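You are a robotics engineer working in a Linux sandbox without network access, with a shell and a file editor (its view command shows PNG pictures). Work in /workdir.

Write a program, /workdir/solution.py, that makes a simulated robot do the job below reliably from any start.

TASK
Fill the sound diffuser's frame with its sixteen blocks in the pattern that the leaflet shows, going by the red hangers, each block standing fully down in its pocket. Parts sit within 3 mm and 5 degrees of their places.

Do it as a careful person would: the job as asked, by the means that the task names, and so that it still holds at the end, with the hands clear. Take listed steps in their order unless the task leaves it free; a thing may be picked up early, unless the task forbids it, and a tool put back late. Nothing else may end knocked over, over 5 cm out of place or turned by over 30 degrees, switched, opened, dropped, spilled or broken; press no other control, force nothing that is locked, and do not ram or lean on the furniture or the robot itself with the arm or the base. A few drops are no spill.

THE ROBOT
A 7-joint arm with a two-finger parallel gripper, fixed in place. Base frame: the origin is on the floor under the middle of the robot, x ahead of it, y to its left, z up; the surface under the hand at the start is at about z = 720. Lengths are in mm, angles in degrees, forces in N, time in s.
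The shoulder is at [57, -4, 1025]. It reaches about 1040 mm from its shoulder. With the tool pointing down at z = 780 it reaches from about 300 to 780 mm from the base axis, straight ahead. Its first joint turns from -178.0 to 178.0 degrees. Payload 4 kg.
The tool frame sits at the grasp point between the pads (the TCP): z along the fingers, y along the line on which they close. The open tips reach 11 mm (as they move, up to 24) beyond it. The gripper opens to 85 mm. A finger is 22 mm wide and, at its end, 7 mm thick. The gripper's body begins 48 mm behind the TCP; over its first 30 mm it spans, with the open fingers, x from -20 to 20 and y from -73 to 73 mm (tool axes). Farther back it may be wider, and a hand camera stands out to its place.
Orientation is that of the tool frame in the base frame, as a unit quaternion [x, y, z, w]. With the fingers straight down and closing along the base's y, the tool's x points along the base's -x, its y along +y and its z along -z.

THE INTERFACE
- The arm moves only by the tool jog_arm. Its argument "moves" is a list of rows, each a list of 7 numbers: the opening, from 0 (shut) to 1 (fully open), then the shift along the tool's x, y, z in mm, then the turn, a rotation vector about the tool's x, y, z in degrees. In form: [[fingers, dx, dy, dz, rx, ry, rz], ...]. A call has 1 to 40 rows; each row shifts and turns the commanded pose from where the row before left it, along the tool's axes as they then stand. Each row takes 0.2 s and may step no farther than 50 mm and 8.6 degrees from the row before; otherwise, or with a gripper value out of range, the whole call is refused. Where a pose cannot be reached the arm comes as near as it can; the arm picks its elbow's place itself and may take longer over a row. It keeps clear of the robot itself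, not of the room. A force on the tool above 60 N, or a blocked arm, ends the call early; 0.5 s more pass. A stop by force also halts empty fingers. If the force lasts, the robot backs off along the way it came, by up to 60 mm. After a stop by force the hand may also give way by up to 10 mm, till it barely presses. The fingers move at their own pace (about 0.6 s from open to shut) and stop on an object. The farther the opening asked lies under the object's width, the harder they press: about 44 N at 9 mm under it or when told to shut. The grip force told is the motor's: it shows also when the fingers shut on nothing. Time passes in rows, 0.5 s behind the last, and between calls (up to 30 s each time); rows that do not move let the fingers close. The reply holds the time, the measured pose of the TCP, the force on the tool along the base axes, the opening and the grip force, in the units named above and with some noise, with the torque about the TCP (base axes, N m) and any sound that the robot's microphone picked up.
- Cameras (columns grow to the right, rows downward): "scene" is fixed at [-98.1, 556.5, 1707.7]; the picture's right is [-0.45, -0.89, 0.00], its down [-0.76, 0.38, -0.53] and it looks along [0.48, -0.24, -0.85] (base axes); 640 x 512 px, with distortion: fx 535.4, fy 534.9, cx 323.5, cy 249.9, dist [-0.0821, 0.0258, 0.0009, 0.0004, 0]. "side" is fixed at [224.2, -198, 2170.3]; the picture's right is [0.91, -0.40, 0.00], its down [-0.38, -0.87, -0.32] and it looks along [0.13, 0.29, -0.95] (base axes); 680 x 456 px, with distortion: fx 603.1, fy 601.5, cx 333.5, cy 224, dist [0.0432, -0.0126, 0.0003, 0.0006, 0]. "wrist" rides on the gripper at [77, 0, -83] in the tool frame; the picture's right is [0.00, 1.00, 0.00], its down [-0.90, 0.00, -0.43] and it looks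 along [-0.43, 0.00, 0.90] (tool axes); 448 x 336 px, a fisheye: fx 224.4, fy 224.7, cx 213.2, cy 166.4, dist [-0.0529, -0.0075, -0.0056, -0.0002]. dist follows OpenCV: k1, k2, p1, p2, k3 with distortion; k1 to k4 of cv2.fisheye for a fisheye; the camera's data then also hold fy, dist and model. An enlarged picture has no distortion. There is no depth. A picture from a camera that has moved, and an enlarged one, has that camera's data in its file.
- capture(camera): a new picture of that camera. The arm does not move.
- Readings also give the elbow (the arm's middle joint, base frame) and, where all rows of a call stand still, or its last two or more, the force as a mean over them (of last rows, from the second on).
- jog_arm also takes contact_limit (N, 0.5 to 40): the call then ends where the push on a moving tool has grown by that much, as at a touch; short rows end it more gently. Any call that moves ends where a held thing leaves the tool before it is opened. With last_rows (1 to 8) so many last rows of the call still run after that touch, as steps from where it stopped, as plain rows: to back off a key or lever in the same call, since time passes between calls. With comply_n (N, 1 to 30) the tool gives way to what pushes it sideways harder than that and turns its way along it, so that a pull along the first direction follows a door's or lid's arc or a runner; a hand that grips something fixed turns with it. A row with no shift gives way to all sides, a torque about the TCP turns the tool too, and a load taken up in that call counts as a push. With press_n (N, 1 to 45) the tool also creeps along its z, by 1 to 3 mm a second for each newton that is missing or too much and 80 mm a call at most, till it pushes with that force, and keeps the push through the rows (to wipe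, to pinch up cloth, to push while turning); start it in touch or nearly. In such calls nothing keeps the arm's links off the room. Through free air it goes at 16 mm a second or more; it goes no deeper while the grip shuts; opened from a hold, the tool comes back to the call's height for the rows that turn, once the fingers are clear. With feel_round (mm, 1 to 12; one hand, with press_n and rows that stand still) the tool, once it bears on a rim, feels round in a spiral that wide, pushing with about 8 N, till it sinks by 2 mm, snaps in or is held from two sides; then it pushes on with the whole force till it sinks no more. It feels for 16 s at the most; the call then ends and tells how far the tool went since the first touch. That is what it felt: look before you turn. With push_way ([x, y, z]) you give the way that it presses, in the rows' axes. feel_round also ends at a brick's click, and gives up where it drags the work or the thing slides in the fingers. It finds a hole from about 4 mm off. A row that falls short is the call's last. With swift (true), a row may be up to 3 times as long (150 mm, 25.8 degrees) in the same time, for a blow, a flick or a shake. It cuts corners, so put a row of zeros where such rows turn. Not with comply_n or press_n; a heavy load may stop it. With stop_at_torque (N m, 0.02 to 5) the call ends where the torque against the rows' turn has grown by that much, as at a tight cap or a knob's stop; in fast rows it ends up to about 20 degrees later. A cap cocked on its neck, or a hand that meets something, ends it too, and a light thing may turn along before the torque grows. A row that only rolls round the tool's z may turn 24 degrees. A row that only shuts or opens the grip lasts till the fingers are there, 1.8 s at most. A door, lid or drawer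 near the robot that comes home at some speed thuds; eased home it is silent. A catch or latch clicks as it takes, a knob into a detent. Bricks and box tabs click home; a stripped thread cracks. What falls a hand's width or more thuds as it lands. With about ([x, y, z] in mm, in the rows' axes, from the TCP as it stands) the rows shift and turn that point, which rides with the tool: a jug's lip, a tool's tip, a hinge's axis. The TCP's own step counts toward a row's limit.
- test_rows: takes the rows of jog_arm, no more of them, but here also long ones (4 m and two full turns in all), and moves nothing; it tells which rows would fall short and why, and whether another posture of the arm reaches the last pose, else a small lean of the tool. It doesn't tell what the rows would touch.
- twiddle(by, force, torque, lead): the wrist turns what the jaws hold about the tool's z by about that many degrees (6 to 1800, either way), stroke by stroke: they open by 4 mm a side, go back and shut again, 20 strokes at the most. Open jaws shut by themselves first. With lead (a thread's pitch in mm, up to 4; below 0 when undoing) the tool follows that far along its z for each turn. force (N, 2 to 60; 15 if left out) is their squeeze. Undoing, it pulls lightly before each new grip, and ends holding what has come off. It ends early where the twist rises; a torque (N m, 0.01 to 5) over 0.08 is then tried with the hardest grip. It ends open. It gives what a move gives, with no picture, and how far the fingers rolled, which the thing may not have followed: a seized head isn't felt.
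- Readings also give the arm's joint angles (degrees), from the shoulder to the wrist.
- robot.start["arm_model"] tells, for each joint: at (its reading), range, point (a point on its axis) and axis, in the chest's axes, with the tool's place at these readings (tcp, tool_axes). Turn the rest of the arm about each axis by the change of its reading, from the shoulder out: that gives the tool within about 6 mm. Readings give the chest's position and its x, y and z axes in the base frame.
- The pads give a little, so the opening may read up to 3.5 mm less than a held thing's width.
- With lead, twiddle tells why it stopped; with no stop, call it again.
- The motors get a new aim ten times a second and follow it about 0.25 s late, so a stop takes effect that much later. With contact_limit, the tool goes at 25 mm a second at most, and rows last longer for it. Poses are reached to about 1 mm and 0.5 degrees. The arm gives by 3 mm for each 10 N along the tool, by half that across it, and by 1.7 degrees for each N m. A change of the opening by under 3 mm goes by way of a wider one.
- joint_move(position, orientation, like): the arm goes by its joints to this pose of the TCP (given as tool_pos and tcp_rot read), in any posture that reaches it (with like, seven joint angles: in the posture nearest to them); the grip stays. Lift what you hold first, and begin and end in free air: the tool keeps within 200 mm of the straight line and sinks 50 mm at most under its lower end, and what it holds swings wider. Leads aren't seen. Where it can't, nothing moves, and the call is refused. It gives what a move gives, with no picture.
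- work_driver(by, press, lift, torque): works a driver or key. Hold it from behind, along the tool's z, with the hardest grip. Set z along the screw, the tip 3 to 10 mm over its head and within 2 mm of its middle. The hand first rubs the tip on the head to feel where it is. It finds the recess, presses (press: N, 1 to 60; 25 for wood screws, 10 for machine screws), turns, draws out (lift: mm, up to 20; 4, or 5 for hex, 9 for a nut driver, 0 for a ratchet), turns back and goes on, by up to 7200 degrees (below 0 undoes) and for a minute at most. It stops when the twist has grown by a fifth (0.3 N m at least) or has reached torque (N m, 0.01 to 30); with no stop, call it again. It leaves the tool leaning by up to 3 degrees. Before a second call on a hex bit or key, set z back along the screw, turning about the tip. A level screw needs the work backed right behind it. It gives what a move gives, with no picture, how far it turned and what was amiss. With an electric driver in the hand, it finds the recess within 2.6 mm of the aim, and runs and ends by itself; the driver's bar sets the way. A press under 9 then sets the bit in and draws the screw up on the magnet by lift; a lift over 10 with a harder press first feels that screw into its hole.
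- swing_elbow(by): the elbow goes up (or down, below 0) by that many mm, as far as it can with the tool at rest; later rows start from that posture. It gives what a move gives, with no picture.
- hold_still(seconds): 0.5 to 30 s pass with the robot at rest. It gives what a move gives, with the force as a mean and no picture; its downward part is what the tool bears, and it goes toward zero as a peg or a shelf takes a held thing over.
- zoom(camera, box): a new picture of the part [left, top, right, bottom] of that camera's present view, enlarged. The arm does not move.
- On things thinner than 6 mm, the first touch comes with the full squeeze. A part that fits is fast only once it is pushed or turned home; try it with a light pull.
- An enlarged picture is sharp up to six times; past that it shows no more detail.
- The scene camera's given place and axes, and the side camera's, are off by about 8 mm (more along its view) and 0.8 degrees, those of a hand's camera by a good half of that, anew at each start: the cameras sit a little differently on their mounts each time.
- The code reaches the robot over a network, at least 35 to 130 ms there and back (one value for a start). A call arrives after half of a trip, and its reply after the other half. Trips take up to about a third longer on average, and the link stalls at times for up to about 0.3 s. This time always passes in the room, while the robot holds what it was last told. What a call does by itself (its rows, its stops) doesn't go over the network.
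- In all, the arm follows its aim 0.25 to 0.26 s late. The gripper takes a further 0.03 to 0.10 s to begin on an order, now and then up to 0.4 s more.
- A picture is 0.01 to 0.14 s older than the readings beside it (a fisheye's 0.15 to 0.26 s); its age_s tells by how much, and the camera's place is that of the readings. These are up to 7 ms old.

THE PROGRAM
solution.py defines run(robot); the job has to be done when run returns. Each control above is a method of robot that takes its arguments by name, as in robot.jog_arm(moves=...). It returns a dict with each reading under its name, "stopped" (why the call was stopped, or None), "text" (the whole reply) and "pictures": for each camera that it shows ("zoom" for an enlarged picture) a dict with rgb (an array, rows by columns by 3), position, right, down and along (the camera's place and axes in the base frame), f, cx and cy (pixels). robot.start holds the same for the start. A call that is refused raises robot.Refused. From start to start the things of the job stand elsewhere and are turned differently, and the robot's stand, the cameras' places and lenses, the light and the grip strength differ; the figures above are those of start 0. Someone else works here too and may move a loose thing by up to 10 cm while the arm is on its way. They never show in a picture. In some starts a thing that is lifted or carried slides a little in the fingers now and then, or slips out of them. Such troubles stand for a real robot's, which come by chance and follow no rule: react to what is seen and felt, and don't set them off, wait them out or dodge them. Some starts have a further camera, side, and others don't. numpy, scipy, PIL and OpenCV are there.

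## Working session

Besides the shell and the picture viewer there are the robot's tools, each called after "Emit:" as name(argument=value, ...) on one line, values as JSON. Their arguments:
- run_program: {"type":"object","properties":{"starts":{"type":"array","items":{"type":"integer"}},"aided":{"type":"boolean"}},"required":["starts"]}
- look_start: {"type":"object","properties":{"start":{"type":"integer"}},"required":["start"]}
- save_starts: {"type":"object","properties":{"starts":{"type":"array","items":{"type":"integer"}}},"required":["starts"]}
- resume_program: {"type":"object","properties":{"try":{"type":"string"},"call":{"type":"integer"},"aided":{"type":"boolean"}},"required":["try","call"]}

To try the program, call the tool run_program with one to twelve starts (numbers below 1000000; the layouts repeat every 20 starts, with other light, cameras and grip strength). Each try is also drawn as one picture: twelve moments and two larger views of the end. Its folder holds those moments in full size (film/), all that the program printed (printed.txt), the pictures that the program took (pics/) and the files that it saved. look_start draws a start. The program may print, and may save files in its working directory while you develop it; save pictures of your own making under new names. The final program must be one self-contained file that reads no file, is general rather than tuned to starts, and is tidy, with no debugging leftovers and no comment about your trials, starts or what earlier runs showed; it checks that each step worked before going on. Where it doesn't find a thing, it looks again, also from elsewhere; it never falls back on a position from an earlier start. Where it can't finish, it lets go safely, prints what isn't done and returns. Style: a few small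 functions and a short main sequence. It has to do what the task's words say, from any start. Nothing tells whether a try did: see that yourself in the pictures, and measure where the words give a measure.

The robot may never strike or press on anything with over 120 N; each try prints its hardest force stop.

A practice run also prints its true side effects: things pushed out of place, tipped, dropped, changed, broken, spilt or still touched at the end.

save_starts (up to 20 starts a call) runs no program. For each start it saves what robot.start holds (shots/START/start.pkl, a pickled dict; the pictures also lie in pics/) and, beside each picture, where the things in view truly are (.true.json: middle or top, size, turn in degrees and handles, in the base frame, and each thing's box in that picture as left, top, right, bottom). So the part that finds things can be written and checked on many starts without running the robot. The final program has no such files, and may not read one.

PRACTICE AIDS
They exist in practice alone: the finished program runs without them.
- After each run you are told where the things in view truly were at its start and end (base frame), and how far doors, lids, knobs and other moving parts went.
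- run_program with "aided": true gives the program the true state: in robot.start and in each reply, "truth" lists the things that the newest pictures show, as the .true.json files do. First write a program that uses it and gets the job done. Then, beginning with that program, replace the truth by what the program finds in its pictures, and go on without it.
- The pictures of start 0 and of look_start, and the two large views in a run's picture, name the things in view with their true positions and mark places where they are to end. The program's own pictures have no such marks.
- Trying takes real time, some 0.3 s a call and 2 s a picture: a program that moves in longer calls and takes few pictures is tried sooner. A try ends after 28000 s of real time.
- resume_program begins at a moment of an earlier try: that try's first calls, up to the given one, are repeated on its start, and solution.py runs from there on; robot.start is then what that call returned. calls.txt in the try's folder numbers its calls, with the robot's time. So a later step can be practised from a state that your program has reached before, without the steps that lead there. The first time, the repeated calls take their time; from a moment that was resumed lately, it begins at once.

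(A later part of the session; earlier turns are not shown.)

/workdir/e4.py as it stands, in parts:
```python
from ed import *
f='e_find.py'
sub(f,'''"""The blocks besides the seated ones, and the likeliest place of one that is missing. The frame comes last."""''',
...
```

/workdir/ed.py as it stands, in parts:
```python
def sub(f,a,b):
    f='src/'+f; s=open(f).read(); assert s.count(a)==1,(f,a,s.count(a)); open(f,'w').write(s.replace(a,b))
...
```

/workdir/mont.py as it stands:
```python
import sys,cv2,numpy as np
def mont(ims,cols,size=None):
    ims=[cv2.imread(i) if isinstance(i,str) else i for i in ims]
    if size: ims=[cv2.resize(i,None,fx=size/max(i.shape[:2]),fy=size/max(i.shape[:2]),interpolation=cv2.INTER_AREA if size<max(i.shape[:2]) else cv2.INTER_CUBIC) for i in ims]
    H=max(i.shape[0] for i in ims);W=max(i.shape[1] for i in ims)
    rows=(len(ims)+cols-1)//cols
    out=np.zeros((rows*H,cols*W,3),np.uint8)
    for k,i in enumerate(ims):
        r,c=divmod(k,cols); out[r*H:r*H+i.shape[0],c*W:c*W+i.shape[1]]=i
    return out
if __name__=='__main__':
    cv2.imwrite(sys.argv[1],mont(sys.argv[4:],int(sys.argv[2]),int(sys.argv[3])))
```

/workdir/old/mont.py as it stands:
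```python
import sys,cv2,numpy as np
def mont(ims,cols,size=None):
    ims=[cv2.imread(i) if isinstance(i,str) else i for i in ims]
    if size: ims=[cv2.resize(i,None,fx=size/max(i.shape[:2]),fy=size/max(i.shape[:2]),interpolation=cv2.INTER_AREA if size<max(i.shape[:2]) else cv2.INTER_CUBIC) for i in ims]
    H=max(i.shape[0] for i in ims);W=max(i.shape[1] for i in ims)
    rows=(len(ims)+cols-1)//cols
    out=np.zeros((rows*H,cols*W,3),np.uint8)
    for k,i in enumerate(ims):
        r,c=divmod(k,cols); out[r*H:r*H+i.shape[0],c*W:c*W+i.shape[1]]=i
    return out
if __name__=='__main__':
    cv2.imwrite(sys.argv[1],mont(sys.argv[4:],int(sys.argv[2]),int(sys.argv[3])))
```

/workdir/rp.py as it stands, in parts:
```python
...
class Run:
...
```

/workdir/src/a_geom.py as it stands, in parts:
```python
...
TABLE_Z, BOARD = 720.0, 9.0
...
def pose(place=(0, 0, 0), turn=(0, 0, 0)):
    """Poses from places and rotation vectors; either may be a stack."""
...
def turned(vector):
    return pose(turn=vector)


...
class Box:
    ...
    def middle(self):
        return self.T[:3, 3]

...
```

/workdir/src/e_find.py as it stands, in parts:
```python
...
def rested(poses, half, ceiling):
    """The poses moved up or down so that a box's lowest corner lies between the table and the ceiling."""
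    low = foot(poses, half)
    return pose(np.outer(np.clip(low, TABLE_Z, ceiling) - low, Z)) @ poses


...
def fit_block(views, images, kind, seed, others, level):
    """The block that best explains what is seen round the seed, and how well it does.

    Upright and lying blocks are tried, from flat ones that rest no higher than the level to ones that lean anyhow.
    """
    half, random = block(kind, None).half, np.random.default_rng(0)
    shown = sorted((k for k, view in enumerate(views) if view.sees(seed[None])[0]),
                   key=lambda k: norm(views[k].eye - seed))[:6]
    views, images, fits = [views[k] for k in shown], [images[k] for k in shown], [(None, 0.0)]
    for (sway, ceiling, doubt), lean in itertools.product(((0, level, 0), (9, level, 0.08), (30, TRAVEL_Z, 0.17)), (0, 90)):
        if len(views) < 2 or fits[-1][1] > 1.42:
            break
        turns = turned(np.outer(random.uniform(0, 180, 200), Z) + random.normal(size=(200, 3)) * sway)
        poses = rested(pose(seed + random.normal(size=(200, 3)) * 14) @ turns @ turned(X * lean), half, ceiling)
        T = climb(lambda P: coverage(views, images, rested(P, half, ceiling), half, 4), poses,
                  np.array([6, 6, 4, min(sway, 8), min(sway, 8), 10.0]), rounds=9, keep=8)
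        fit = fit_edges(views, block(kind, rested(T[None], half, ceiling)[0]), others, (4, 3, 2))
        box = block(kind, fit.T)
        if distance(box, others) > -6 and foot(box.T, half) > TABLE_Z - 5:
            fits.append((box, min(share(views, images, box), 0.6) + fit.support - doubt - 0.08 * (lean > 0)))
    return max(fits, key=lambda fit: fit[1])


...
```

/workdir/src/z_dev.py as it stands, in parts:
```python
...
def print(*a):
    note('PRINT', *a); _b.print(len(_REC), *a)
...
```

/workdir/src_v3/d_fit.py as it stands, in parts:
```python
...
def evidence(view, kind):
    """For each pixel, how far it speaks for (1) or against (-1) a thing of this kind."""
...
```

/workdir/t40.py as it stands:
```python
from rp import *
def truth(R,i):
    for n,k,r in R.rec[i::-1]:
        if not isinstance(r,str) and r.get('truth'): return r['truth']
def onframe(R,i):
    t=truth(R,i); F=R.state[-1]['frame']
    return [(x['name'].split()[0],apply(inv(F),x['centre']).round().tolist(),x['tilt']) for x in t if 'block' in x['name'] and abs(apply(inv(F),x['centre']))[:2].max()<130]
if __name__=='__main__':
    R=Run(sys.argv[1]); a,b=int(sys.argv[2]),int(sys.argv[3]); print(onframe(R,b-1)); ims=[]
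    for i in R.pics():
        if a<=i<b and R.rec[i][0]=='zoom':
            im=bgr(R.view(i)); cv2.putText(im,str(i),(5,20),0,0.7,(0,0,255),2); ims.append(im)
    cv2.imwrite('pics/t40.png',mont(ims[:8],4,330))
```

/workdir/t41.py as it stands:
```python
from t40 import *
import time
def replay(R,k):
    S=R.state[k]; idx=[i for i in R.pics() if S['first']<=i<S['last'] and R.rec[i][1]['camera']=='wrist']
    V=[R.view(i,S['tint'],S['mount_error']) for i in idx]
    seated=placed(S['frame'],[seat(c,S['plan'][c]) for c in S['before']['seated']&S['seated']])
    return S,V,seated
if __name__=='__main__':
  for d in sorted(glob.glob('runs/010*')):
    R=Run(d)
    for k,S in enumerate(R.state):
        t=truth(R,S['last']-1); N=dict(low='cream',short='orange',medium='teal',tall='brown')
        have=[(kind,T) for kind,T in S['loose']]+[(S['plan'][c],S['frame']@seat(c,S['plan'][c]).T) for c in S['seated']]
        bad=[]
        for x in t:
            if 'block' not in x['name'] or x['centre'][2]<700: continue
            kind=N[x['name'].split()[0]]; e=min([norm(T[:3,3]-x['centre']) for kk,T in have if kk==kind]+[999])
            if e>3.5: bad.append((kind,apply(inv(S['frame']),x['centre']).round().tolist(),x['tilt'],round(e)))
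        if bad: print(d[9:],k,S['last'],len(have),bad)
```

```bash
cd /workdir; cat src/g_job.py src/z_dev.py
```

```text
# ---------------------------------------------------------------- looking

PATIENCE = 6  # setbacks in a row after which a step is given up


class Bench:
    """The arm, its camera, and what is known of the things on the table."""

    def __init__(self, robot):
        self.robot, self.arm = robot, Arm(robot)
        self.lens = View(robot.start["pictures"]["wrist"])
        self.bearing = heading(self.arm.tool[:3, 3])
        self.tint = self.mount_error = self.bare = self.leaflet = self.frame = self.focus = None
        self.plan, self.seated, self.loose = {}, set(), []
        self.surveys, self.setbacks = 0, Counter()

    @property
    def contents(self):
        return [seat(cell, self.plan[cell]) for cell in sorted(self.seated)]

    @property
    def strays(self):
        """The loose blocks that lie on the frame."""
        over_frame = Box(self.frame @ pose(Z * 100), FRAME_HALF + Z * 84)
        return [box for box in self.loose if distance(box, [over_frame]) < 0]

    @property
    def kinds_left(self):
        return [kind for kind in HEIGHT if self.empty(kind) and self.setbacks[kind] < PATIENCE]

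    def obstacles(self, *apart):
        paper = [] if self.leaflet is None else placed(self.leaflet, [SHEET, STAND])
        frame = [] if self.frame is None else placed(self.frame, [Box(np.eye(4), FRAME_HALF)] + self.contents)
        return paper + frame + [box for box in self.loose if box not in apart]

    def seat(self, cell):
        """The cell's block as it is to stand, in the base frame."""
        return placed(self.frame, [seat(cell, self.plan[cell])])[0]

    def empty(self, kind):
        return [cell for cell in CELLS if self.plan.get(cell) == kind and cell not in self.seated]

    def develop(self, views):
        return [view.develop(self.tint, np.eye(4) if self.mount_error is None else self.mount_error) for view in views]

    def picture(self, boxes=(), margin=0.0):
        """A picture of the hand camera, enlarged round the boxes if there are any."""
        arm = self.arm
        self.lens.T = arm.tool @ arm.mount
        if boxes:
            uv = self.lens.project(np.vstack([box.corners(margin) for box in boxes]))
            part = np.clip([uv.min(0), uv.max(0)], 0, self.lens.size).astype(int)
            picture = self.robot.zoom(camera="wrist", box=part.ravel().tolist())["pictures"]["zoom"]
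        else:
            picture = self.robot.capture(camera="wrist")["pictures"]["wrist"]
        view = View(picture, self.lens.T, placed(arm.tool, finger_boxes(arm.reading["gripper_width"])))
        return view if self.tint is None else self.develop([view])[0]

    def travel(self, goal):
        """Go to the goal over the things, feeling the way down; returns False if there is no clear way."""
        arm = self.arm
        route = arm.route(arm.tool, goal, arm.body, self.obstacles())
        if route:
            up, across, down = route
            arm.move(up, across, across[-1:])
            if norm(down[0, :3, 3] - goal[:3, 3]) > 1:
                arm.move(down[1:], touch=TOUCH)
        return route is not None

    def look_at(self, box, yaw, tilt, distance, aside=0.0, above=15.0):
        """An enlarged picture of the box, as a list; it is empty if the arm cannot get to such a view."""
        arm = self.arm
        for farther, turn, lean in itertools.product((0, 50, 110), (0, -25, 25), (0, 20, 40)):
            camera = turned(Z * heading(box.middle - arm.shoulder)) @ turned(-Y * lean) @ turned(Z * (yaw + turn))
            camera = camera @ DOWN @ turned(Y * tilt) @ turned(turn_of(arm.mount))
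            sight = (camera @ turned(X * above) @ turned(Y * aside))[:3, 2]
            tool = (pose(box.middle - (distance + farther) * sight) @ camera @ inv(arm.mount))[None]
            if (lowest(tool, arm.body) > TRAVEL_Z and clearances(tool, arm.body, self.obstacles()) > 25
                    and self.travel(tool[0])):
                return [self.picture([box], 15)]
        return []


def look_round(bench, box):
    """Enlarged pictures of the box from four sides."""
    stations = [(-130, 0, 290, -20), (-45, -15, 300, 20), (45, 10, 320, -20), (130, -12, 290, 20)]
    if bench.arm.postures(bench.arm.tool[None])[0, 6] < 0:
        stations.reverse()
    return [view for station in stations for view in bench.look_at(box, *station)]


def sweep(bench):
    """Wide pictures of the whole table, from somewhat other places each time."""
    arm, views, shift = bench.arm, [], (0, 6, -6)[bench.surveys % 3]
    arm.opening = FULL_OPENING
    if not bench.surveys:
        scene = View(bench.robot.capture(camera="scene")["pictures"]["scene"])
        scene.develop(table_tint([scene], bench.bearing))
        bench.bearing = heading(table_box(bare_table([scene])).middle)
        arm.unfold(bench.bearing)
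    bench.surveys += 1
    arm.straighten(bench.bearing)
    for radius, tilt, bearings in ((300, 15, np.linspace(-55, 55, 6)), (570, 20, np.linspace(42, -42, 4))):
        for bearing in bearings:
            goal = arm.station(radius + 3 * abs(shift), tilt, bench.bearing + bearing + shift)
            if not (views and arm.swing_to(goal) or bench.travel(goal)):
                high = arm.aloft(arm.tool, arm.body, SURVEY_Z - 10)
                arm.move(arm.line(arm.tool, high), arm.line(high, goal))
            views.append(bench.picture())
    if bench.mount_error is None:
        bench.tint = table_tint(views, bench.bearing)
    return bench.develop(views)


def locate_frame(bench, views, table):
    """Find the frame, and the first time the camera's error too; returns the close pictures of it."""
    contents = bench.contents
    rough = find_frame(views, table, bench.leaflet, contents)
    guesses, bench.frame = [] if bench.mount_error is None else [bench.frame], rough
    rise = max([0] + [box.half[2] - POCKET_DEPTH / 2 for box in contents])
    close = look_round(bench, Box(rough @ pose(Z * rise), FRAME_HALF + [10, 10, rise]))
    if len(close) < 3:
        raise Trouble("the frame cannot be seen from enough sides")
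    if bench.mount_error is None:
        error, frame = calibrate(close, views, rough)
        bench.frame, bench.mount_error = turn_to_hangers(close, frame), error
        note('calibrated', error[:3, 3].round(1), turn_of(error).round(2), bench.frame[:3, 3].round(1), turn_of(bench.frame).round(2))  # DEV
        bench.develop(views)
        return bench.develop(close)
    guesses += [rough @ pose(shift) for shift in (0 * X, 10 * X, -10 * X, 10 * Y, -10 * Y)]
    fit = best_fit(align(close, [RIM] + contents, T, LEVEL * 5, (10, 5, 2.5, 1.5)) for T in guesses)
    note('frame', rough[:3, 3].round(1), turn_of(rough).round(1), fit.T[:3, 3].round(1), turn_of(fit.T).round(1), fit.support)  # DEV
    if fit.support < 0.5:
        raise Trouble("the frame is not found")
    bench.frame = turn_to_hangers(close, fit.T)
    return close


def seen_seated(bench, views, cell):
    """Whether the pictures show the cell's block fully down in its pocket."""
    box = bench.seat(cell)
    others = [bench.seat(other) for other in bench.seated - {cell}] + placed(bench.frame, [SLAB])
    fit = align(views, [box.at(np.eye(4))], box.T, [1, 1, 2, 0.5, 0.5, 1], (3, 2, 1.5), others)
    off = inv(box.T) @ fit.T
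    note('seated?', cell, box.kind, off[:3, 3].round(1), turn_of(off).round(1), round(fit.support, 2), len(views))  # DEV
    return fit.support > 0.6 and abs(off[:3, 3]).max() < 3 and norm(turn_of(off)) < 5


def is_seated(bench, views, cell):
    """Whether the cell's block is fully down; where the pictures leave doubt, more are taken from right above it."""
    if seen_seated(bench, views, cell):
        return True
    above = [view for yaw, tilt, aside in ((-45, 9, 0), (0, -5, 8), (45, -5, -8))
             for view in bench.look_at(bench.seat(cell), yaw, tilt, 290, aside, 25)]
    return len(above) > 1 and seen_seated(bench, above, cell)


def read_leaflet(bench):
    """The plan, if two pictures of it agree."""
    plan, = placed(bench.leaflet, [replace(PLAN, half=PLAN.half + [20, 20, 0])])
    yaw = wrap(heading(bench.leaflet[:3, 1]) - heading(plan.middle)) / 2
    readings = [read_plan(view, bench.leaflet) for aside in (-15, 15)
                for view in bench.look_at(plan, yaw, 10, 270, aside, 25)]
    if not readings or readings[0] != readings[-1]:
        raise Trouble("the leaflet's plan is not legible")
    note('plan', [''.join(readings[0][c, r][0] for c in range(4)) for r in (3, 2, 1, 0)])  # DEV
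    return readings[0]


def locate_blocks(bench, views, table):
    """Find the loose blocks, with closer looks at the place of a mishap and at places that leave doubt."""
    visited, place, bench.focus = [], bench.focus, None
    for _ in range(4):
        if place is not None:
            visited.append(place)
            views = views + look_round(bench, Box(pose([*place[:2], TABLE_Z + 40]), np.array([110.0, 110, 40])))
        bench.loose, doubts = find_blocks(views, table, bench.leaflet, bench.frame, placed(bench.frame, bench.contents))
        place = next((doubt for doubt in doubts if all(norm(doubt[:2] - seen[:2]) > 70 for seen in visited)), None)
        if place is None:
            return


def survey(bench):
    """Find the leaflet, the frame and the blocks, and see which pockets are filled."""
    views = sweep(bench)
    bench.bare = bare_table(views)
    table = table_box(bench.bare)
    bench.bearing, bench.leaflet = heading(table.middle), find_leaflet(views, table)
    close = locate_frame(bench, views, table)
    bench.plan = bench.plan or read_leaflet(bench)
    bench.seated = {cell for cell in bench.seated if is_seated(bench, close, cell)}
    locate_blocks(bench, views + close, table)
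    for box in bench.strays:
        for cell in bench.empty(box.kind):
            if norm(bench.seat(cell).middle - box.middle) < 8 and is_seated(bench, close, cell):
                bench.seated.add(cell)
                bench.loose.remove(box)
    note('survey', len(bench.seated), [(b.kind, *b.middle.round(1).tolist(), round(tilt_of(b.T[None] @ DOWN)[0])) for b in bench.loose])  # DEV


# ---------------------------------------------------------------- handling

def nearby_poses(T, spread, count):
    """T itself, and then poses shifted and turned at random about its own axes."""
    steps = np.random.default_rng(0).normal(size=(count, 6)) * spread
    return [T, *T @ pose(steps[:, :3], steps[:, 3:])]


def look_at_held(bench):
    """Measure how the block sits in the fingers; returns whether the picture shows that.

    The block may have slid downhill; any other change counts against a fit.
    """
    arm = bench.arm
    view, pads = bench.picture(placed(arm.tool, [arm.held]), 14), arm.tool @ pose(Z * PAD)
    part, downhill = arm.held.at(pose(-Z * PAD) @ arm.held.T), unit(arm.tool[2, :3] * [-1, 0, -1])

    def fit_from(guess):
        fit = align([view], [part], pads @ guess, [3, 0.5, 3, 0.3, 4, 0.3], (4, 2.5, 1.5))
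        moved = inv(pads) @ fit.T
        astray = moved[:3, 3] - downhill * max(moved[:3, 3] @ downhill, 0)
        return Fit(moved, fit.support - 0.015 * norm(astray) - 0.01 * norm(turn_of(moved)))

    slides = [pose(downhill * slide) for slide in (0, 5, 10, 15)]
    best = best_fit(map(fit_from, slides + nearby_poses(slides[1], [4, 0, 5, 0, 12, 0], 40)), 0.95)
    note('held', best.T[:3, 3].round(1), turn_of(best.T).round(1), round(best.support, 2))  # DEV
    if best.support > 0.5:
        arm.held = arm.held.at(pose(Z * PAD) @ best.T @ part.T)
    return best.support > 0.5


def take(bench, grasp):
    """Look at the block from close by, and grip it. Returns False if it lies otherwise than planned for."""
    arm, box = bench.arm, grasp.box
    arm.opening, bench.focus = grasp.opening, box.middle
    arm.straighten(bench.bearing)
    if not bench.travel(grasp.standoff):
        raise Trouble("there is no clear way to the block")
    view, others = bench.picture([box], 14), bench.obstacles(box)
    fit = best_fit(fit_edges([view], box.at(T), others, (4, 2.5, 1.5)) for T in nearby_poses(box.T, [2.5] * 3 + [5] * 3, 10))
    off = inv(box.T) @ fit.T
    note('take', box.kind, box.middle.round(), 'tilt', tilt_of(grasp.tool[None]).round(), grasp.opening, off[:3, 3].round(1), turn_of(off).round(1), round(fit.support, 2))  # DEV
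    if fit.support < 0.5:
        raise Trouble(f"a {box.kind} block is not where it was seen before")
    tool, box.T = fit.T @ inv(box.T) @ grasp.tool, fit.T
    if norm(off[:3, 3]) > 4 or norm(turn_of(off)) > 6:
        return False
    arm.move(arm.line(arm.tool, tool @ pose(-Z * 45)), arm.line(tool @ pose(-Z * 45), tool), touch=TOUCH)
    arm.settle(tool, TOUCH)
    miss = (inv(arm.tool) @ tool)[:3, 3] * [1, 0, 1]
    width = arm.set_fingers(0)
    note('grip', width, miss.round(1), arm.reading['force'], arm.reading['joint angles'])  # DEV
    if not WIDTH - 5 < width < WIDTH + 4:
        arm.set_fingers(min(max(grasp.opening, width + 10), FULL_OPENING))
        raise Trouble("the fingers did not close on the block's sides")
    arm.held = grasp.held.at(pose(miss) @ grasp.held.T)
    bench.loose.remove(box)
    bench.focus = None
    return True


def let_go(arm, opening):
    arm.set_fingers(opening)
    arm.move(arm.line(arm.tool, arm.tool @ pose(-Z * STANDOFF), 15)[1:])


def set_down(bench, goal):
    """Rest the held block on the table as the tool pose goal would; returns whether that spot took it."""
    arm = bench.arm
    rest = goal @ arm.held.T
    if not bench.travel(pose(Z * 25) @ goal):
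        return False
    slack = 5 if look_at_held(bench) else 20
    goal = rest @ inv(arm.held.T)
    if lowest(goal[None], hand_boxes(WIDTH)) < TABLE_Z + 1 or arm.ease(goal[None]) < 0:
        return False
    arm.settle(pose(Z * 12) @ goal, TOUCH)
    short = arm.feel_to(pose(-Z * slack) @ goal, TOUCH)
    note('set down', rest[:3, 3].round(), 'tilt', tilt_of(goal[None]).round(), round(short - slack, 1), arm.reading['stopped'], arm.reading['force'], arm.reading['joint angles'])  # DEV
    if short > 2 * slack:
        bench.bare = bench.bare[norm(bench.bare - rest[:3, 3], axis=1) > 60]
        return False
    bench.loose.append(arm.held.at(rest))
    let_go(arm, 60.0)
    return True


def seat_poses(bench, cells):
    """The ways to stand the held block in one of the cells, as (cell, pose in the frame); best first."""
    arm = bench.arm
    flip = np.eye(4) if upper_end(arm.held)[2] > 0 else DOWN
    ways = [(cell, seat(cell, arm.held.kind).T @ turned(Z * turn) @ flip) for cell in cells for turn in (0, 90, 180, 270)]
    tools = bench.frame @ np.array([T for _, T in ways]) @ inv(arm.held.T)
    room = np.min([clearances(pose(Z * 4) @ tools, hand_boxes(RELEASE), bench.obstacles())]
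                  + [clearances(pose(Z * lift) @ tools, arm.body, bench.loose) for lift in (0, 40, 80, 120)], axis=0)
    cost = (awkwardness(arm, tools) + 3 * ramp(room, 12, 0) ** 2 - norm(tools[:, :2, 3], axis=1) / 500
            + [bench.setbacks[cell] for cell, _ in ways])
    return [ways[k] for k in np.argsort(cost) if room[k] > 0 and arm.ease(tools[k:k + 1]) > 0]


def track_frame(bench):
    """Check the frame's pose with a picture from above a pocket."""
    arm = bench.arm
    fit = align([bench.picture()], [RIM] + DIVIDERS + bench.contents, bench.frame, LEVEL * [2, 2, 0, 0, 0, 1], (2.5, 1.5),
                placed(arm.tool, [replace(arm.held, half=arm.held.half + 2)]) + bench.loose)
    off = inv(bench.frame) @ fit.T
    note('track', off[:3, 3].round(1), turn_of(off).round(1), round(fit.support, 2))  # DEV
    if fit.support < 0.5 or norm(off[:3, 3]) > 4:
        raise Trouble("the frame is not where it was seen before")
    bench.frame = fit.T


def insert(bench, cells):
    """Stand the held block in one of the cells, and check that it is fully down."""
    arm = bench.arm
    hover = Z * (max([HEIGHT["cream"]] + [HEIGHT[box.kind] for box in bench.contents]) + 15)
    for attempt in range(4):
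        for cell, T in seat_poses(bench, cells):
            if bench.travel(pose(hover) @ bench.frame @ T @ inv(arm.held.T)):
                break
        else:
            raise Trouble("there is no clear way to a pocket")
        track_frame(bench)
        if not look_at_held(bench):
            raise Trouble("the block is not seen in the fingers")
        goal = bench.frame @ T @ inv(arm.held.T)
        mouth = pose(Z * (POCKET_DEPTH + 5)) @ goal
        arm.settle(pose(hover) @ goal, TOUCH)
        if arm.feel_to(mouth, TOUCH) < 3:
            arm.settle(mouth, TOUCH)
            arm.feel_to(pose(-Z * 4) @ goal, PUSH)
        height = arm.tool[2, 3] - goal[2, 3]
        note('insert', cell, (inv(goal) @ arm.tool)[:3, 3].round(1), arm.reading['stopped'], arm.reading['force'], arm.reading['joint angles'])  # DEV
        if height < 5:
            break
        bench.setbacks[cell] += 1
        if height > 2 * POCKET_DEPTH:
            bench.focus = goal[:3, 3]
            raise Trouble("something lies in the way of a pocket")
        arm.move(arm.line(arm.tool, pose(hover - Z * height) @ arm.tool, 10)[1:])
    else:
        raise Trouble("the block does not go into its pocket")
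    bench.seated.add(cell)
    let_go(arm, RELEASE)
    if not is_seated(bench, [bench.picture([bench.seat(cell)], 10)], cell):
        raise Trouble("the block is not seen fully down in its pocket")


def advance(bench, kind):
    """Seat a block of this kind, or make the move that has to come before that."""
    arm, scene = bench.arm, (bench.loose, bench.obstacles(*bench.loose), bench.bare)
    wanted = sorted((box for box in bench.loose if box.kind == kind), key=lambda box: norm(box.middle[:2]))
    grasp = plan_next(arm, kind, bench.strays, *scene) or plan_next(arm, kind, wanted, *scene)
    if not grasp:
        raise Trouble(f"no way is found to take a {kind} block" if wanted else f"a {kind} block is not found")
    try:
        if not take(bench, grasp):
            return
        if grasp.goal is None:
            insert(bench, bench.empty(kind))
        elif not set_down(bench, grasp.goal @ grasp.held.T @ inv(arm.held.T)):
            raise Trouble("the block cannot be set down as planned")
    except Trouble:
        arm.spoilt.append(grasp.tool)
        raise


def put_back(bench):
    """Try to set the held block down on a free spot, upright if the hand can do that."""
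    arm, obstacles = bench.arm, bench.obstacles()
    look_at_held(bench)
    spots = free_spots(arm, bench.bare, obstacles)
    goals = (goal for upward in (upper_end(arm.held), upper_side(arm.tool @ arm.held.T))
             for goal, _ in set_down_poses(arm, arm.held, upward, arm.tool[:3, 3], spots, obstacles)[:10])
    goal = next((goal for goal in goals if arm.route(arm.tool, goal, arm.body, obstacles)), None)
    if goal is not None and not set_down(bench, goal):
        arm.spoilt.append(goal)


def lower_as_held(bench):
    """Go over a free spot, lower the held block as it hangs till it touches, and let go."""
    arm = bench.arm
    for spot in free_spots(arm, bench.bare, bench.obstacles()):
        if bench.travel(arm.aloft(pose(spot.place, Z * heading(spot.place)) @ DOWN, arm.body)):
            break
    arm.feel_to(pose(Z * (TABLE_Z - arm.tool[2, 3])) @ arm.tool, TOUCH)
    let_go(arm, 60.0)


def free_hand(bench):
    """Set down what the hand holds, and rise clear of everything. Where a block fell is kept for a closer look."""
    arm = bench.arm
    for attempt in range(8):
        try:
            if not arm.held and arm.opening < WIDTH:
                bench.focus, arm.opening = arm.tool[:3, 3], RELEASE
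            arm.move(arm.line(arm.tool, arm.aloft(arm.tool, arm.body), 15), touch=3 * PUSH)
            if not arm.held:
                return
            (put_back if attempt < 4 else lower_as_held)(bench)
        except (Trouble, bench.robot.Refused) as trouble:
            print(f"While freeing the hand, {trouble}.")


# ---------------------------------------------------------------- the job

def fill(bench, kind):
    """Seat all the blocks of this kind."""
    for _ in range(30):
        left = len(bench.empty(kind))
        if not left:
            return
        advance(bench, kind)
        if len(bench.empty(kind)) < left:
            bench.setbacks[kind] = 0
    raise Trouble(f"the {kind} blocks are not all seated")


def report(bench):
    missing = [f"{len(bench.empty(kind))} {kind}" for kind in HEIGHT if bench.empty(kind)]
    if bench.setbacks["survey"]:
        print("Not done: the things on the table could not be made out.")
    if missing:
        print(f"Not done: {', '.join(missing)} block(s) are not in their pockets.")
    elif not bench.setbacks["survey"]:
        print("Done: all sixteen blocks stand in their pockets as the leaflet shows.")


def run(robot):
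    bench = Bench(robot)
    while bench.setbacks["survey"] < PATIENCE and bench.surveys < 40:
        step = "survey"
        try:
            survey(bench)
            bench.setbacks[step] = 0
            if not bench.kinds_left:
                break
            for step in bench.kinds_left:
                fill(bench, step)
        except (Trouble, robot.Refused) as trouble:
            print(f"Looking again, because {trouble}.")
            bench.setbacks[step] += 1
        free_hand(bench)
    report(bench)


# ---- development harness
import pickle as _pickle, time as _time, traceback as _tb, builtins as _b
_LOG, _REC, _NOW = [], [], [0.0]
def note(*a):
    _LOG.append('%4d %6.1f ' % (len(_REC), _NOW[0]) + ' '.join(str(x) for x in a).replace('np.float64', ''))
    if _ECHO: _b.print(_LOG[-1])
_ECHO = False
def print(*a):
    note('PRINT', *a); _b.print(len(_REC), *a)
class _Rec:
    def __init__(s, robot): s.r = robot; s.start = robot.start; s.Refused = robot.Refused
    def __getattr__(s, name):
        def call(**kw):
            try: r = getattr(s.r, name)(**kw)
            except s.Refused as e:
                _REC.append((name, kw, str(e))); note('REFUSED', name, e); raise
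            k = dict(r); _NOW[0] = r.get('time', _NOW[0])
            k['pictures'] = {c: {**p, 'rgb': cv2.imencode('.png', p['rgb'])[1]} for c, p in r.get('pictures', {}).items()}
            _REC.append((name, kw, k))
            if r.get('stopped') and 'as was asked' not in r['stopped']: note('STOP', r['stopped'])
            for line in r.get('text', '').splitlines():
                if 'sound' in line.lower() or 'thud' in line.lower(): note('SOUND', line)
            return r
        return call
_STATE, _survey = [], survey
def survey(b):
    n = len(_REC)
    before = dict(seated=set(b.seated), frame=b.frame, focus=b.focus, mount_error=b.mount_error)
    try: _survey(b)
    finally:
        _STATE.append(dict(first=n, last=len(_REC), before=before, loose=[(x.kind, x.T) for x in b.loose], seated=set(b.seated),
                           **{k: getattr(b, k) for k in 'tint mount_error bare leaflet frame plan bearing'.split()}))
_run = run
def run(robot):
    t0 = _time.time()
    try: _run(_Rec(robot))
    except Exception:
        note(_tb.format_exc()); _b.print(_tb.format_exc()[-600:])
    finally:
        _pickle.dump((robot.start, _REC), open('rec.pkl', 'wb')); _pickle.dump(_STATE, open('state.pkl', 'wb')); open('log.txt', 'w').write('\n'.join(_LOG) + '\n')
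        _b.print('real', round(_time.time() - t0), 'cpu', round(_time.process_time()), 'robot', _NOW[0])
_DROPS = 3
_track, _COUNT, _RNG, _WHEN = track_frame, [0], [], []
def track_frame(b):
    if not _RNG:
        _RNG.append(np.random.default_rng(int(b.robot.start['pictures']['wrist']['rgb'].sum())))
        _WHEN.extend(_RNG[0].choice(16, _DROPS, replace=False))
    if len(b.seated) in _WHEN:
        _WHEN.remove(len(b.seated)); arm = b.arm
        goal = arm.tool.copy(); goal[:2, 3] = b.frame[:2, 3] + _RNG[0].uniform(-90, 90, 2)
        arm.move(arm.line(arm.tool, goal)); note('INJECT', arm.held.kind, apply(inv(b.frame), (arm.tool @ arm.held.T)[:3, 3]).round())
        arm.set_fingers(50); arm.move(arm.line(arm.tool, pose(Z * 40) @ arm.tool)); arm.set_fingers(0)
        raise Trouble('TEST DROP')
    _track(b)
```

```bash
cd /workdir; cat rp.py; echo ------; cat t42.py; echo ------; cat t43.py; echo -----; cat chk.py; ls runs runs/* | head -120
```

```text
import pickle,glob,sys,re
def note(*a): print(*a)
exec(''.join(open(f).read() for f in sorted(glob.glob('src/[a-y]_*.py'))))
from mont import mont
def tool_of(r):
    T=pose(r['tool_pos']); T[:3,:3]=Rotation.from_quat(r['tcp_rot']).as_matrix(); return T
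class Run:
    def __init__(s,d):
        s.d=d if d.startswith('runs') else glob.glob('runs/'+d+'*')[0]
        s.start,s.rec=pickle.load(open(s.d+'/rec.pkl','rb'))
        s.mount=inv(tool_of(s.start))@camera_pose(s.start["pictures"]["wrist"]); s.log=open(s.d+'/log.txt').read().splitlines()
        try: s.state=pickle.load(open(s.d+'/state.pkl','rb'))
        except FileNotFoundError: s.state=None
    def pic(s,i):
        p=dict(list(s.rec[i][2]['pictures'].values())[0]); p['rgb']=cv2.imdecode(p['rgb'],1); return p
    def reading(s,i):
        while i>=0 and (isinstance(s.rec[i][2],str) or 'tool_pos' not in s.rec[i][2]): i-=1
        return s.rec[i][2] if i>=0 else s.start
    def tool(s,i): return tool_of(s.reading(i))
    def view(s,i,tint=None,err=np.eye(4)):
        r=s.reading(i); v=View(s.pic(i),tool_of(r)@s.mount,placed(tool_of(r),finger_boxes(r["gripper_width"])))
        return v if tint is None else v.develop(tint,err)
    def pics(s): return [i for i,(n,k,r) in enumerate(s.rec) if n in('zoom','capture') and not isinstance(r,str)]
def bgr(v): return np.clip(v.rgb[...,::-1],0,255).astype(np.uint8).copy()
def wire(im,v,box,col,k=1):
    c=box.corners()
    for i in range(8):
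        for j in range(i):
            if np.sum(SIGNS[i]!=SIGNS[j])==1:
                uv=(v.project(np.linspace(c[i],c[j],8))+0.5)*k-0.5
                cv2.polylines(im,[(uv*16).round().astype(np.int32)],False,col,1,cv2.LINE_AA,4)
    return im
------
from t41 import *
R=Run('010_start61'); S,V,seated=replay(R,2)
x=[x for x in truth(R,S['last']-1) if 'low' in x['name'] and 760<x['centre'][2]<775][0]
box=block('cream',pose(x['centre'],Z*x['yaw']))
shown=sorted((v for v in V if v.sees(box.middle[None])[0]),key=lambda v:norm(v.eye-box.middle))[:6]
base = Box(S['frame'] @ pose(-Z * POCKET_DEPTH / 2), FRAME_HALF - Z * POCKET_DEPTH / 2)
fit=fit_edges(shown,box,seated+[base],(4,3,2)); print(x,fit.T[:3,3],fit.support,share(shown,[evidence(v,'cream') for v in shown],box.at(fit.T)))
ims=[];ims2=[]
for v in shown:
    c=v.project(box.middle[None])[0]; r=norm(v.project(box.corners())-c,axis=1).max()*1.3
    M=np.array([[110/r,0,110-c[0]*110/r],[0,110/r,110-c[1]*110/r]])
    ims.append(cv2.warpAffine(bgr(v),M,(220,220))); ims2.append(cv2.cvtColor(cv2.warpAffine((evidence(v,'cream')*127+128).clip(0,255).astype(np.uint8),M,(220,220)),8))
    print(v.rgb[int(c[1]),int(c[0])].round(),{k:round(float(m[int(c[1]),int(c[0])]),2) for k,m in v.maps.items()})
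cv2.imwrite('pics/t42.png',mont(ims+ims2,6))
------
from t41 import *
import rp
Q=[]
def quiet(*a):
    if a[0] in HEIGHT: Q.append(a)
rp.note=quiet
part,tag=int(sys.argv[1]),sys.argv[2]; n=0; N=dict(low='cream',short='orange',medium='teal',tall='brown'); tot=0; errs=[]
for d in sorted(glob.glob('runs/009*')+glob.glob('runs/010*')):
    R=Run(d)
    for k,S in enumerate(R.state):
        if S['mount_error'] is None or not S['plan'] or len(S['seated'])==16 or 'start61' in d and k not in(0,1,2,8,10,11): continue
        n+=1
        if n%2!=part: continue
        S,V,seated=replay(R,k); Q.clear()
        found,focus=rp.find_blocks(V,table_box(bare_table([v for v in V if v.model])),S['leaflet'],S['frame'],seated)
        bad=[]; boxes=found+seated
        for x in truth(R,S['last']-1):
            if 'block' not in x['name'] or x['centre'][2]<700: continue
            kind=N[x['name'].split()[0]]; e=min([norm(b.middle-x['centre']) for b in boxes if b.kind==kind]+[999]); errs.append(min(e,10))
            b=min([b for b in boxes if b.kind==kind],key=lambda b:norm(b.middle-x['centre'])); tl=angle_between(b.T[:3,2],Z)
            if abs(min(tl,180-tl)-min(x['tilt'],180-x['tilt']))>12 and e<=3.5: e=-tl
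            if e>3.5 or e<0: bad.append((kind,apply(inv(S['frame']),x['centre']).round().tolist(),x['tilt'],round(e)))
        good=[q[4] for q in Q if q[4]>0.8]; rej=[q[4] for q in Q if q[4]<=0.8]
        print(d[5:],k,len(boxes),'minq',min(good+[9]),'maxrej',max(rej+[0]),bad or '',flush=True)
print('mean err',np.mean(errs).round(3),len(errs))
-----
import pickle,glob,sys,numpy as np
PL=['tcbo','obct','botc','ctob']; K=dict(low='c',short='o',medium='t',tall='b'); H=dict(c=30,o=55,t=80,b=105)
def check(frame,yaw,blocks):
    a=np.radians(yaw); R=np.array([[np.cos(a),-np.sin(a)],[np.sin(a),np.cos(a)]]); mid=np.array(frame[:2])+R@[0,11]
    bad=[];cells=set();worst=0
    for k,c,y in blocks:
        p=R.T@(np.array(c[:2])-mid); cell=tuple(np.round(p/45+1.5).astype(int)); off=np.linalg.norm(p-(np.array(cell)-1.5)*45)
        dz=c[2]-740-H[k]/2; dy=0 if y is None else (y-yaw+45)%90-45; worst=max(worst,off)
        if not(0<=min(cell) and max(cell)<4) or PL[cell[1]][cell[0]]!=k or off>3 or abs(dz)>1.2 or abs(dy)>4 or cell in cells: bad.append((k,c,cell,round(off,1),dz,dy))
        cells.add(cell)
    left=[PL[r][c] for c in range(4) for r in range(4) if (c,r) not in cells]
    return f'{len(blocks)} listed, worst {worst:.1f} mm, unlisted cells {left}', 'OK' if not bad else bad
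if __name__=='__main__':
  for d in sorted(glob.glob('runs/'+sys.argv[1]+'*')):
    st,rec=pickle.load(open(d+'/rec.pkl','rb')); tr=[r['truth'] for n,k,r in rec if not isinstance(r,str) and r.get('truth')]
    if not tr: print(d,'no truth'); continue
    t=max(tr[-12:][::-1],key=len); f=next(x for x in t if 'frame' in x['name']); f0=next(x for x in st['truth'] if 'frame' in x['name'])
    print(d[5:],*check(f['centre'],f['yaw'],[(K[x['name'].split()[0]],x['centre'],x['yaw']) for x in t if 'block' in x['name']]),'frame moved',np.subtract(f['centre'],f0['centre'])[:2],f['yaw']-f0['yaw'])
runs:
002_start0
003_start0
004_start14
005_start0
006_start1
006_start13
006_start15
006_start19
006_start2
006_start5
007_start0
007_start11
007_start13
008_start21
008_start22
008_start23
008_start24
008_start25
008_start26
008_start30
008_start31
008_start33
008_start34
008_start38
008_start39
009_start40
009_start43
009_start47
009_start48
009_start49
009_start51
009_start52
009_start53
009_start55
009_start56
009_start57
009_start59
010_start60
010_start61
010_start63
010_start66
010_start67
010_start69
010_start71
010_start73

runs/002_start0:
calls.txt
film
film.png
pics
printed.txt
solution.py

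runs/003_start0:
calls.txt
film
film.png
log.pkl
pics
printed.txt
solution.py

runs/004_start14:
calls.txt
data.pkl
film
film.png
pics
printed.txt
solution.py

runs/005_start0:
calls.txt
film
film.png
log.txt
pics
printed.txt
solution.py

runs/006_start1:
calls.txt
data.pkl
film
film.png
pics
printed.txt
solution.py

runs/006_start13:
calls.txt
data.pkl
film
film.png
pics
printed.txt
solution.py

runs/006_start15:
calls.txt
data.pkl
film
film.png
pics
printed.txt
solution.py

runs/006_start19:
calls.txt
data.pkl
film
film.png
pics
printed.txt
solution.py

runs/006_start2:
calls.txt
```

```bash
cd /workdir; cat t41.py; cat ed.py; cat > t47.py <<'EOF'
from t41 import *
import rp
for d in ('009_start53','010_start73'):
    R=Run(d); S,V,seated=replay(R,0)
    xs=[x for x in truth(R,S['last']-1) if 'tall' in x['name'] and x['tilt']>45]
    for x in xs:
        print(d,x)
        images=[evidence(v,'brown') for v in V]
        box,q=rp.fit_block(V,images,'brown',np.array(x['centre'])+[4,-3,2],[],TABLE_Z+BOARD)
        print(box.middle.round(1),q,box.T[2,:3].round(2))
EOF
python t47.py
```

```text
from t40 import *
import time
def replay(R,k):
    S=R.state[k]; idx=[i for i in R.pics() if S['first']<=i<S['last'] and R.rec[i][1]['camera']=='wrist']
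    V=[R.view(i,S['tint'],S['mount_error']) for i in idx]
    seated=placed(S['frame'],[seat(c,S['plan'][c]) for c in S['before']['seated']&S['seated']])
    return S,V,seated
if __name__=='__main__':
  for d in sorted(glob.glob('runs/010*')):
    R=Run(d)
    for k,S in enumerate(R.state):
        t=truth(R,S['last']-1); N=dict(low='cream',short='orange',medium='teal',tall='brown')
        have=[(kind,T) for kind,T in S['loose']]+[(S['plan'][c],S['frame']@seat(c,S['plan'][c]).T) for c in S['seated']]
        bad=[]
        for x in t:
            if 'block' not in x['name'] or x['centre'][2]<700: continue
            kind=N[x['name'].split()[0]]; e=min([norm(T[:3,3]-x['centre']) for kk,T in have if kk==kind]+[999])
            if e>3.5: bad.append((kind,apply(inv(S['frame']),x['centre']).round().tolist(),x['tilt'],round(e)))
        if bad: print(d[9:],k,S['last'],len(have),bad)
def sub(f,a,b):
    f='src/'+f; s=open(f).read(); assert s.count(a)==1,(f,a,s.count(a)); open(f,'w').write(s.replace(a,b))
def between(f,a,b,new):
    f='src/'+f; s=open(f).read(); i=s.index(a); j=s.index(b,i) if b else len(s); open(f,'w').write(s[:i]+new+s[j:])
009_start53 {'name': 'tall diffuser block', 'centre': [679.0, 298.0, 748.0], 'size': [40.0, 40.0, 105.0], 'yaw': -69.0, 'tilt': 90, 'foot_top_z': [720.0, 776.0]}
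[679.5 297.5 747.9] 1.1800000000000002 [ 0.62 -0.79 -0.  ]
010_start73 {'name': 'tall diffuser block', 'centre': [679.0, 298.0, 748.0], 'size': [40.0, 40.0, 105.0], 'yaw': -69.0, 'tilt': 90, 'foot_top_z': [720.0, 776.0]}
[678.8 298.7 747. ] 1.1844529262086514 [ 0.62 -0.79 -0.01]
```

```bash
cd /workdir; cat > e5.py <<'EOF'
from ed import *
sub('e_find.py','''        poses = rested(pose(seed + random.normal(size=(200, 3)) * 14) @ turns @ turned(X * lean), half, ceiling)
''','''        turns = turns @ turned(X * lean) @ turned(np.outer(random.uniform(0, 90, 200) * (sway > 0), Z))
        poses = rested(pose(seed + random.normal(size=(200, 3)) * 14) @ turns, half, ceiling)
''')
EOF
cat > t47.py <<'EOF'
from t41 import *
import rp
rg=np.random.default_rng(1)
for d in ('009_start53','010_start73'):
    R=Run(d); S,V,seated=replay(R,0)
    xs=[x for x in truth(R,S['last']-1) if 'tall' in x['name'] and x['tilt']>45]
    for x in xs:
        images=[evidence(v,'brown') for v in V]
        for _ in range(6):
            box,q=rp.fit_block(V,images,'brown',np.array(x['centre'])+rg.normal(size=3)*12,[],TABLE_Z+BOARD)
            print(box.middle.round(1),round(q,2),box.T[2,:3].round(2))
EOF
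python t47.py; python e5.py; echo; python t47.py
```

```text
[679.5 297.5 747.8] 1.09 [-0.79  0.62  0.  ]
[679.5 297.5 747.9] 1.1 [-0.79  0.62  0.  ]
[679.5 297.5 747.9] 1.18 [-0.79  0.62  0.  ]
[679.5 297.5 747.9] 1.2 [0.62 0.79 0.  ]
[679.4 297.4 747.6] 1.16 [ 0.62 -0.79 -0.01]
[679.5 297.5 747.8] 1.19 [ 0.62 -0.79 -0.  ]
[678.3 298.5 746.9] 1.08 [-0.79  0.61  0.02]
[680.4 296.7 740. ] 1.02 [-0.  1. -0.]
[678.3 299.6 749. ] 0.92 [-0.  1. -0.]
[680.4 296.7 740. ] 1.01 [-0.  1. -0.]
[683.9 300.3 747.2] 0.94 [-0.62 -0.79  0.05]
[678.8 298.7 747. ] 1.17 [-0.62 -0.79 -0.  ]

[679.6 297.5 747.8] 1.2 [ 0.61  0.79 -0.  ]
[679.5 297.5 747.8] 1.2 [0.62 0.79 0.  ]
[679.5 297.5 747.9] 1.19 [ 0.62 -0.79 -0.  ]
[679.5 297.5 747.8] 1.1 [0.62 0.79 0.  ]
[679.5 297.5 747.5] 1.17 [0.62 0.79 0.01]
[679.5 297.5 747.9] 1.19 [ 0.62 -0.78 -0.  ]
[679.1 298.8 746.5] 1.16 [ 0.62 -0.79 -0.01]
[678.8 298.7 746.9] 1.1 [0.62 0.79 0.01]
[679.  298.5 746.6] 1.14 [0.62 0.79 0.  ]
[678.7 298.7 746.9] 1.19 [ 0.62 -0.79 -0.01]
[679.5 298.7 746.8] 1.08 [ 0.62 -0.79 -0.  ]
[678.8 298.7 746.9] 1.2 [0.62 0.79 0.01]
```

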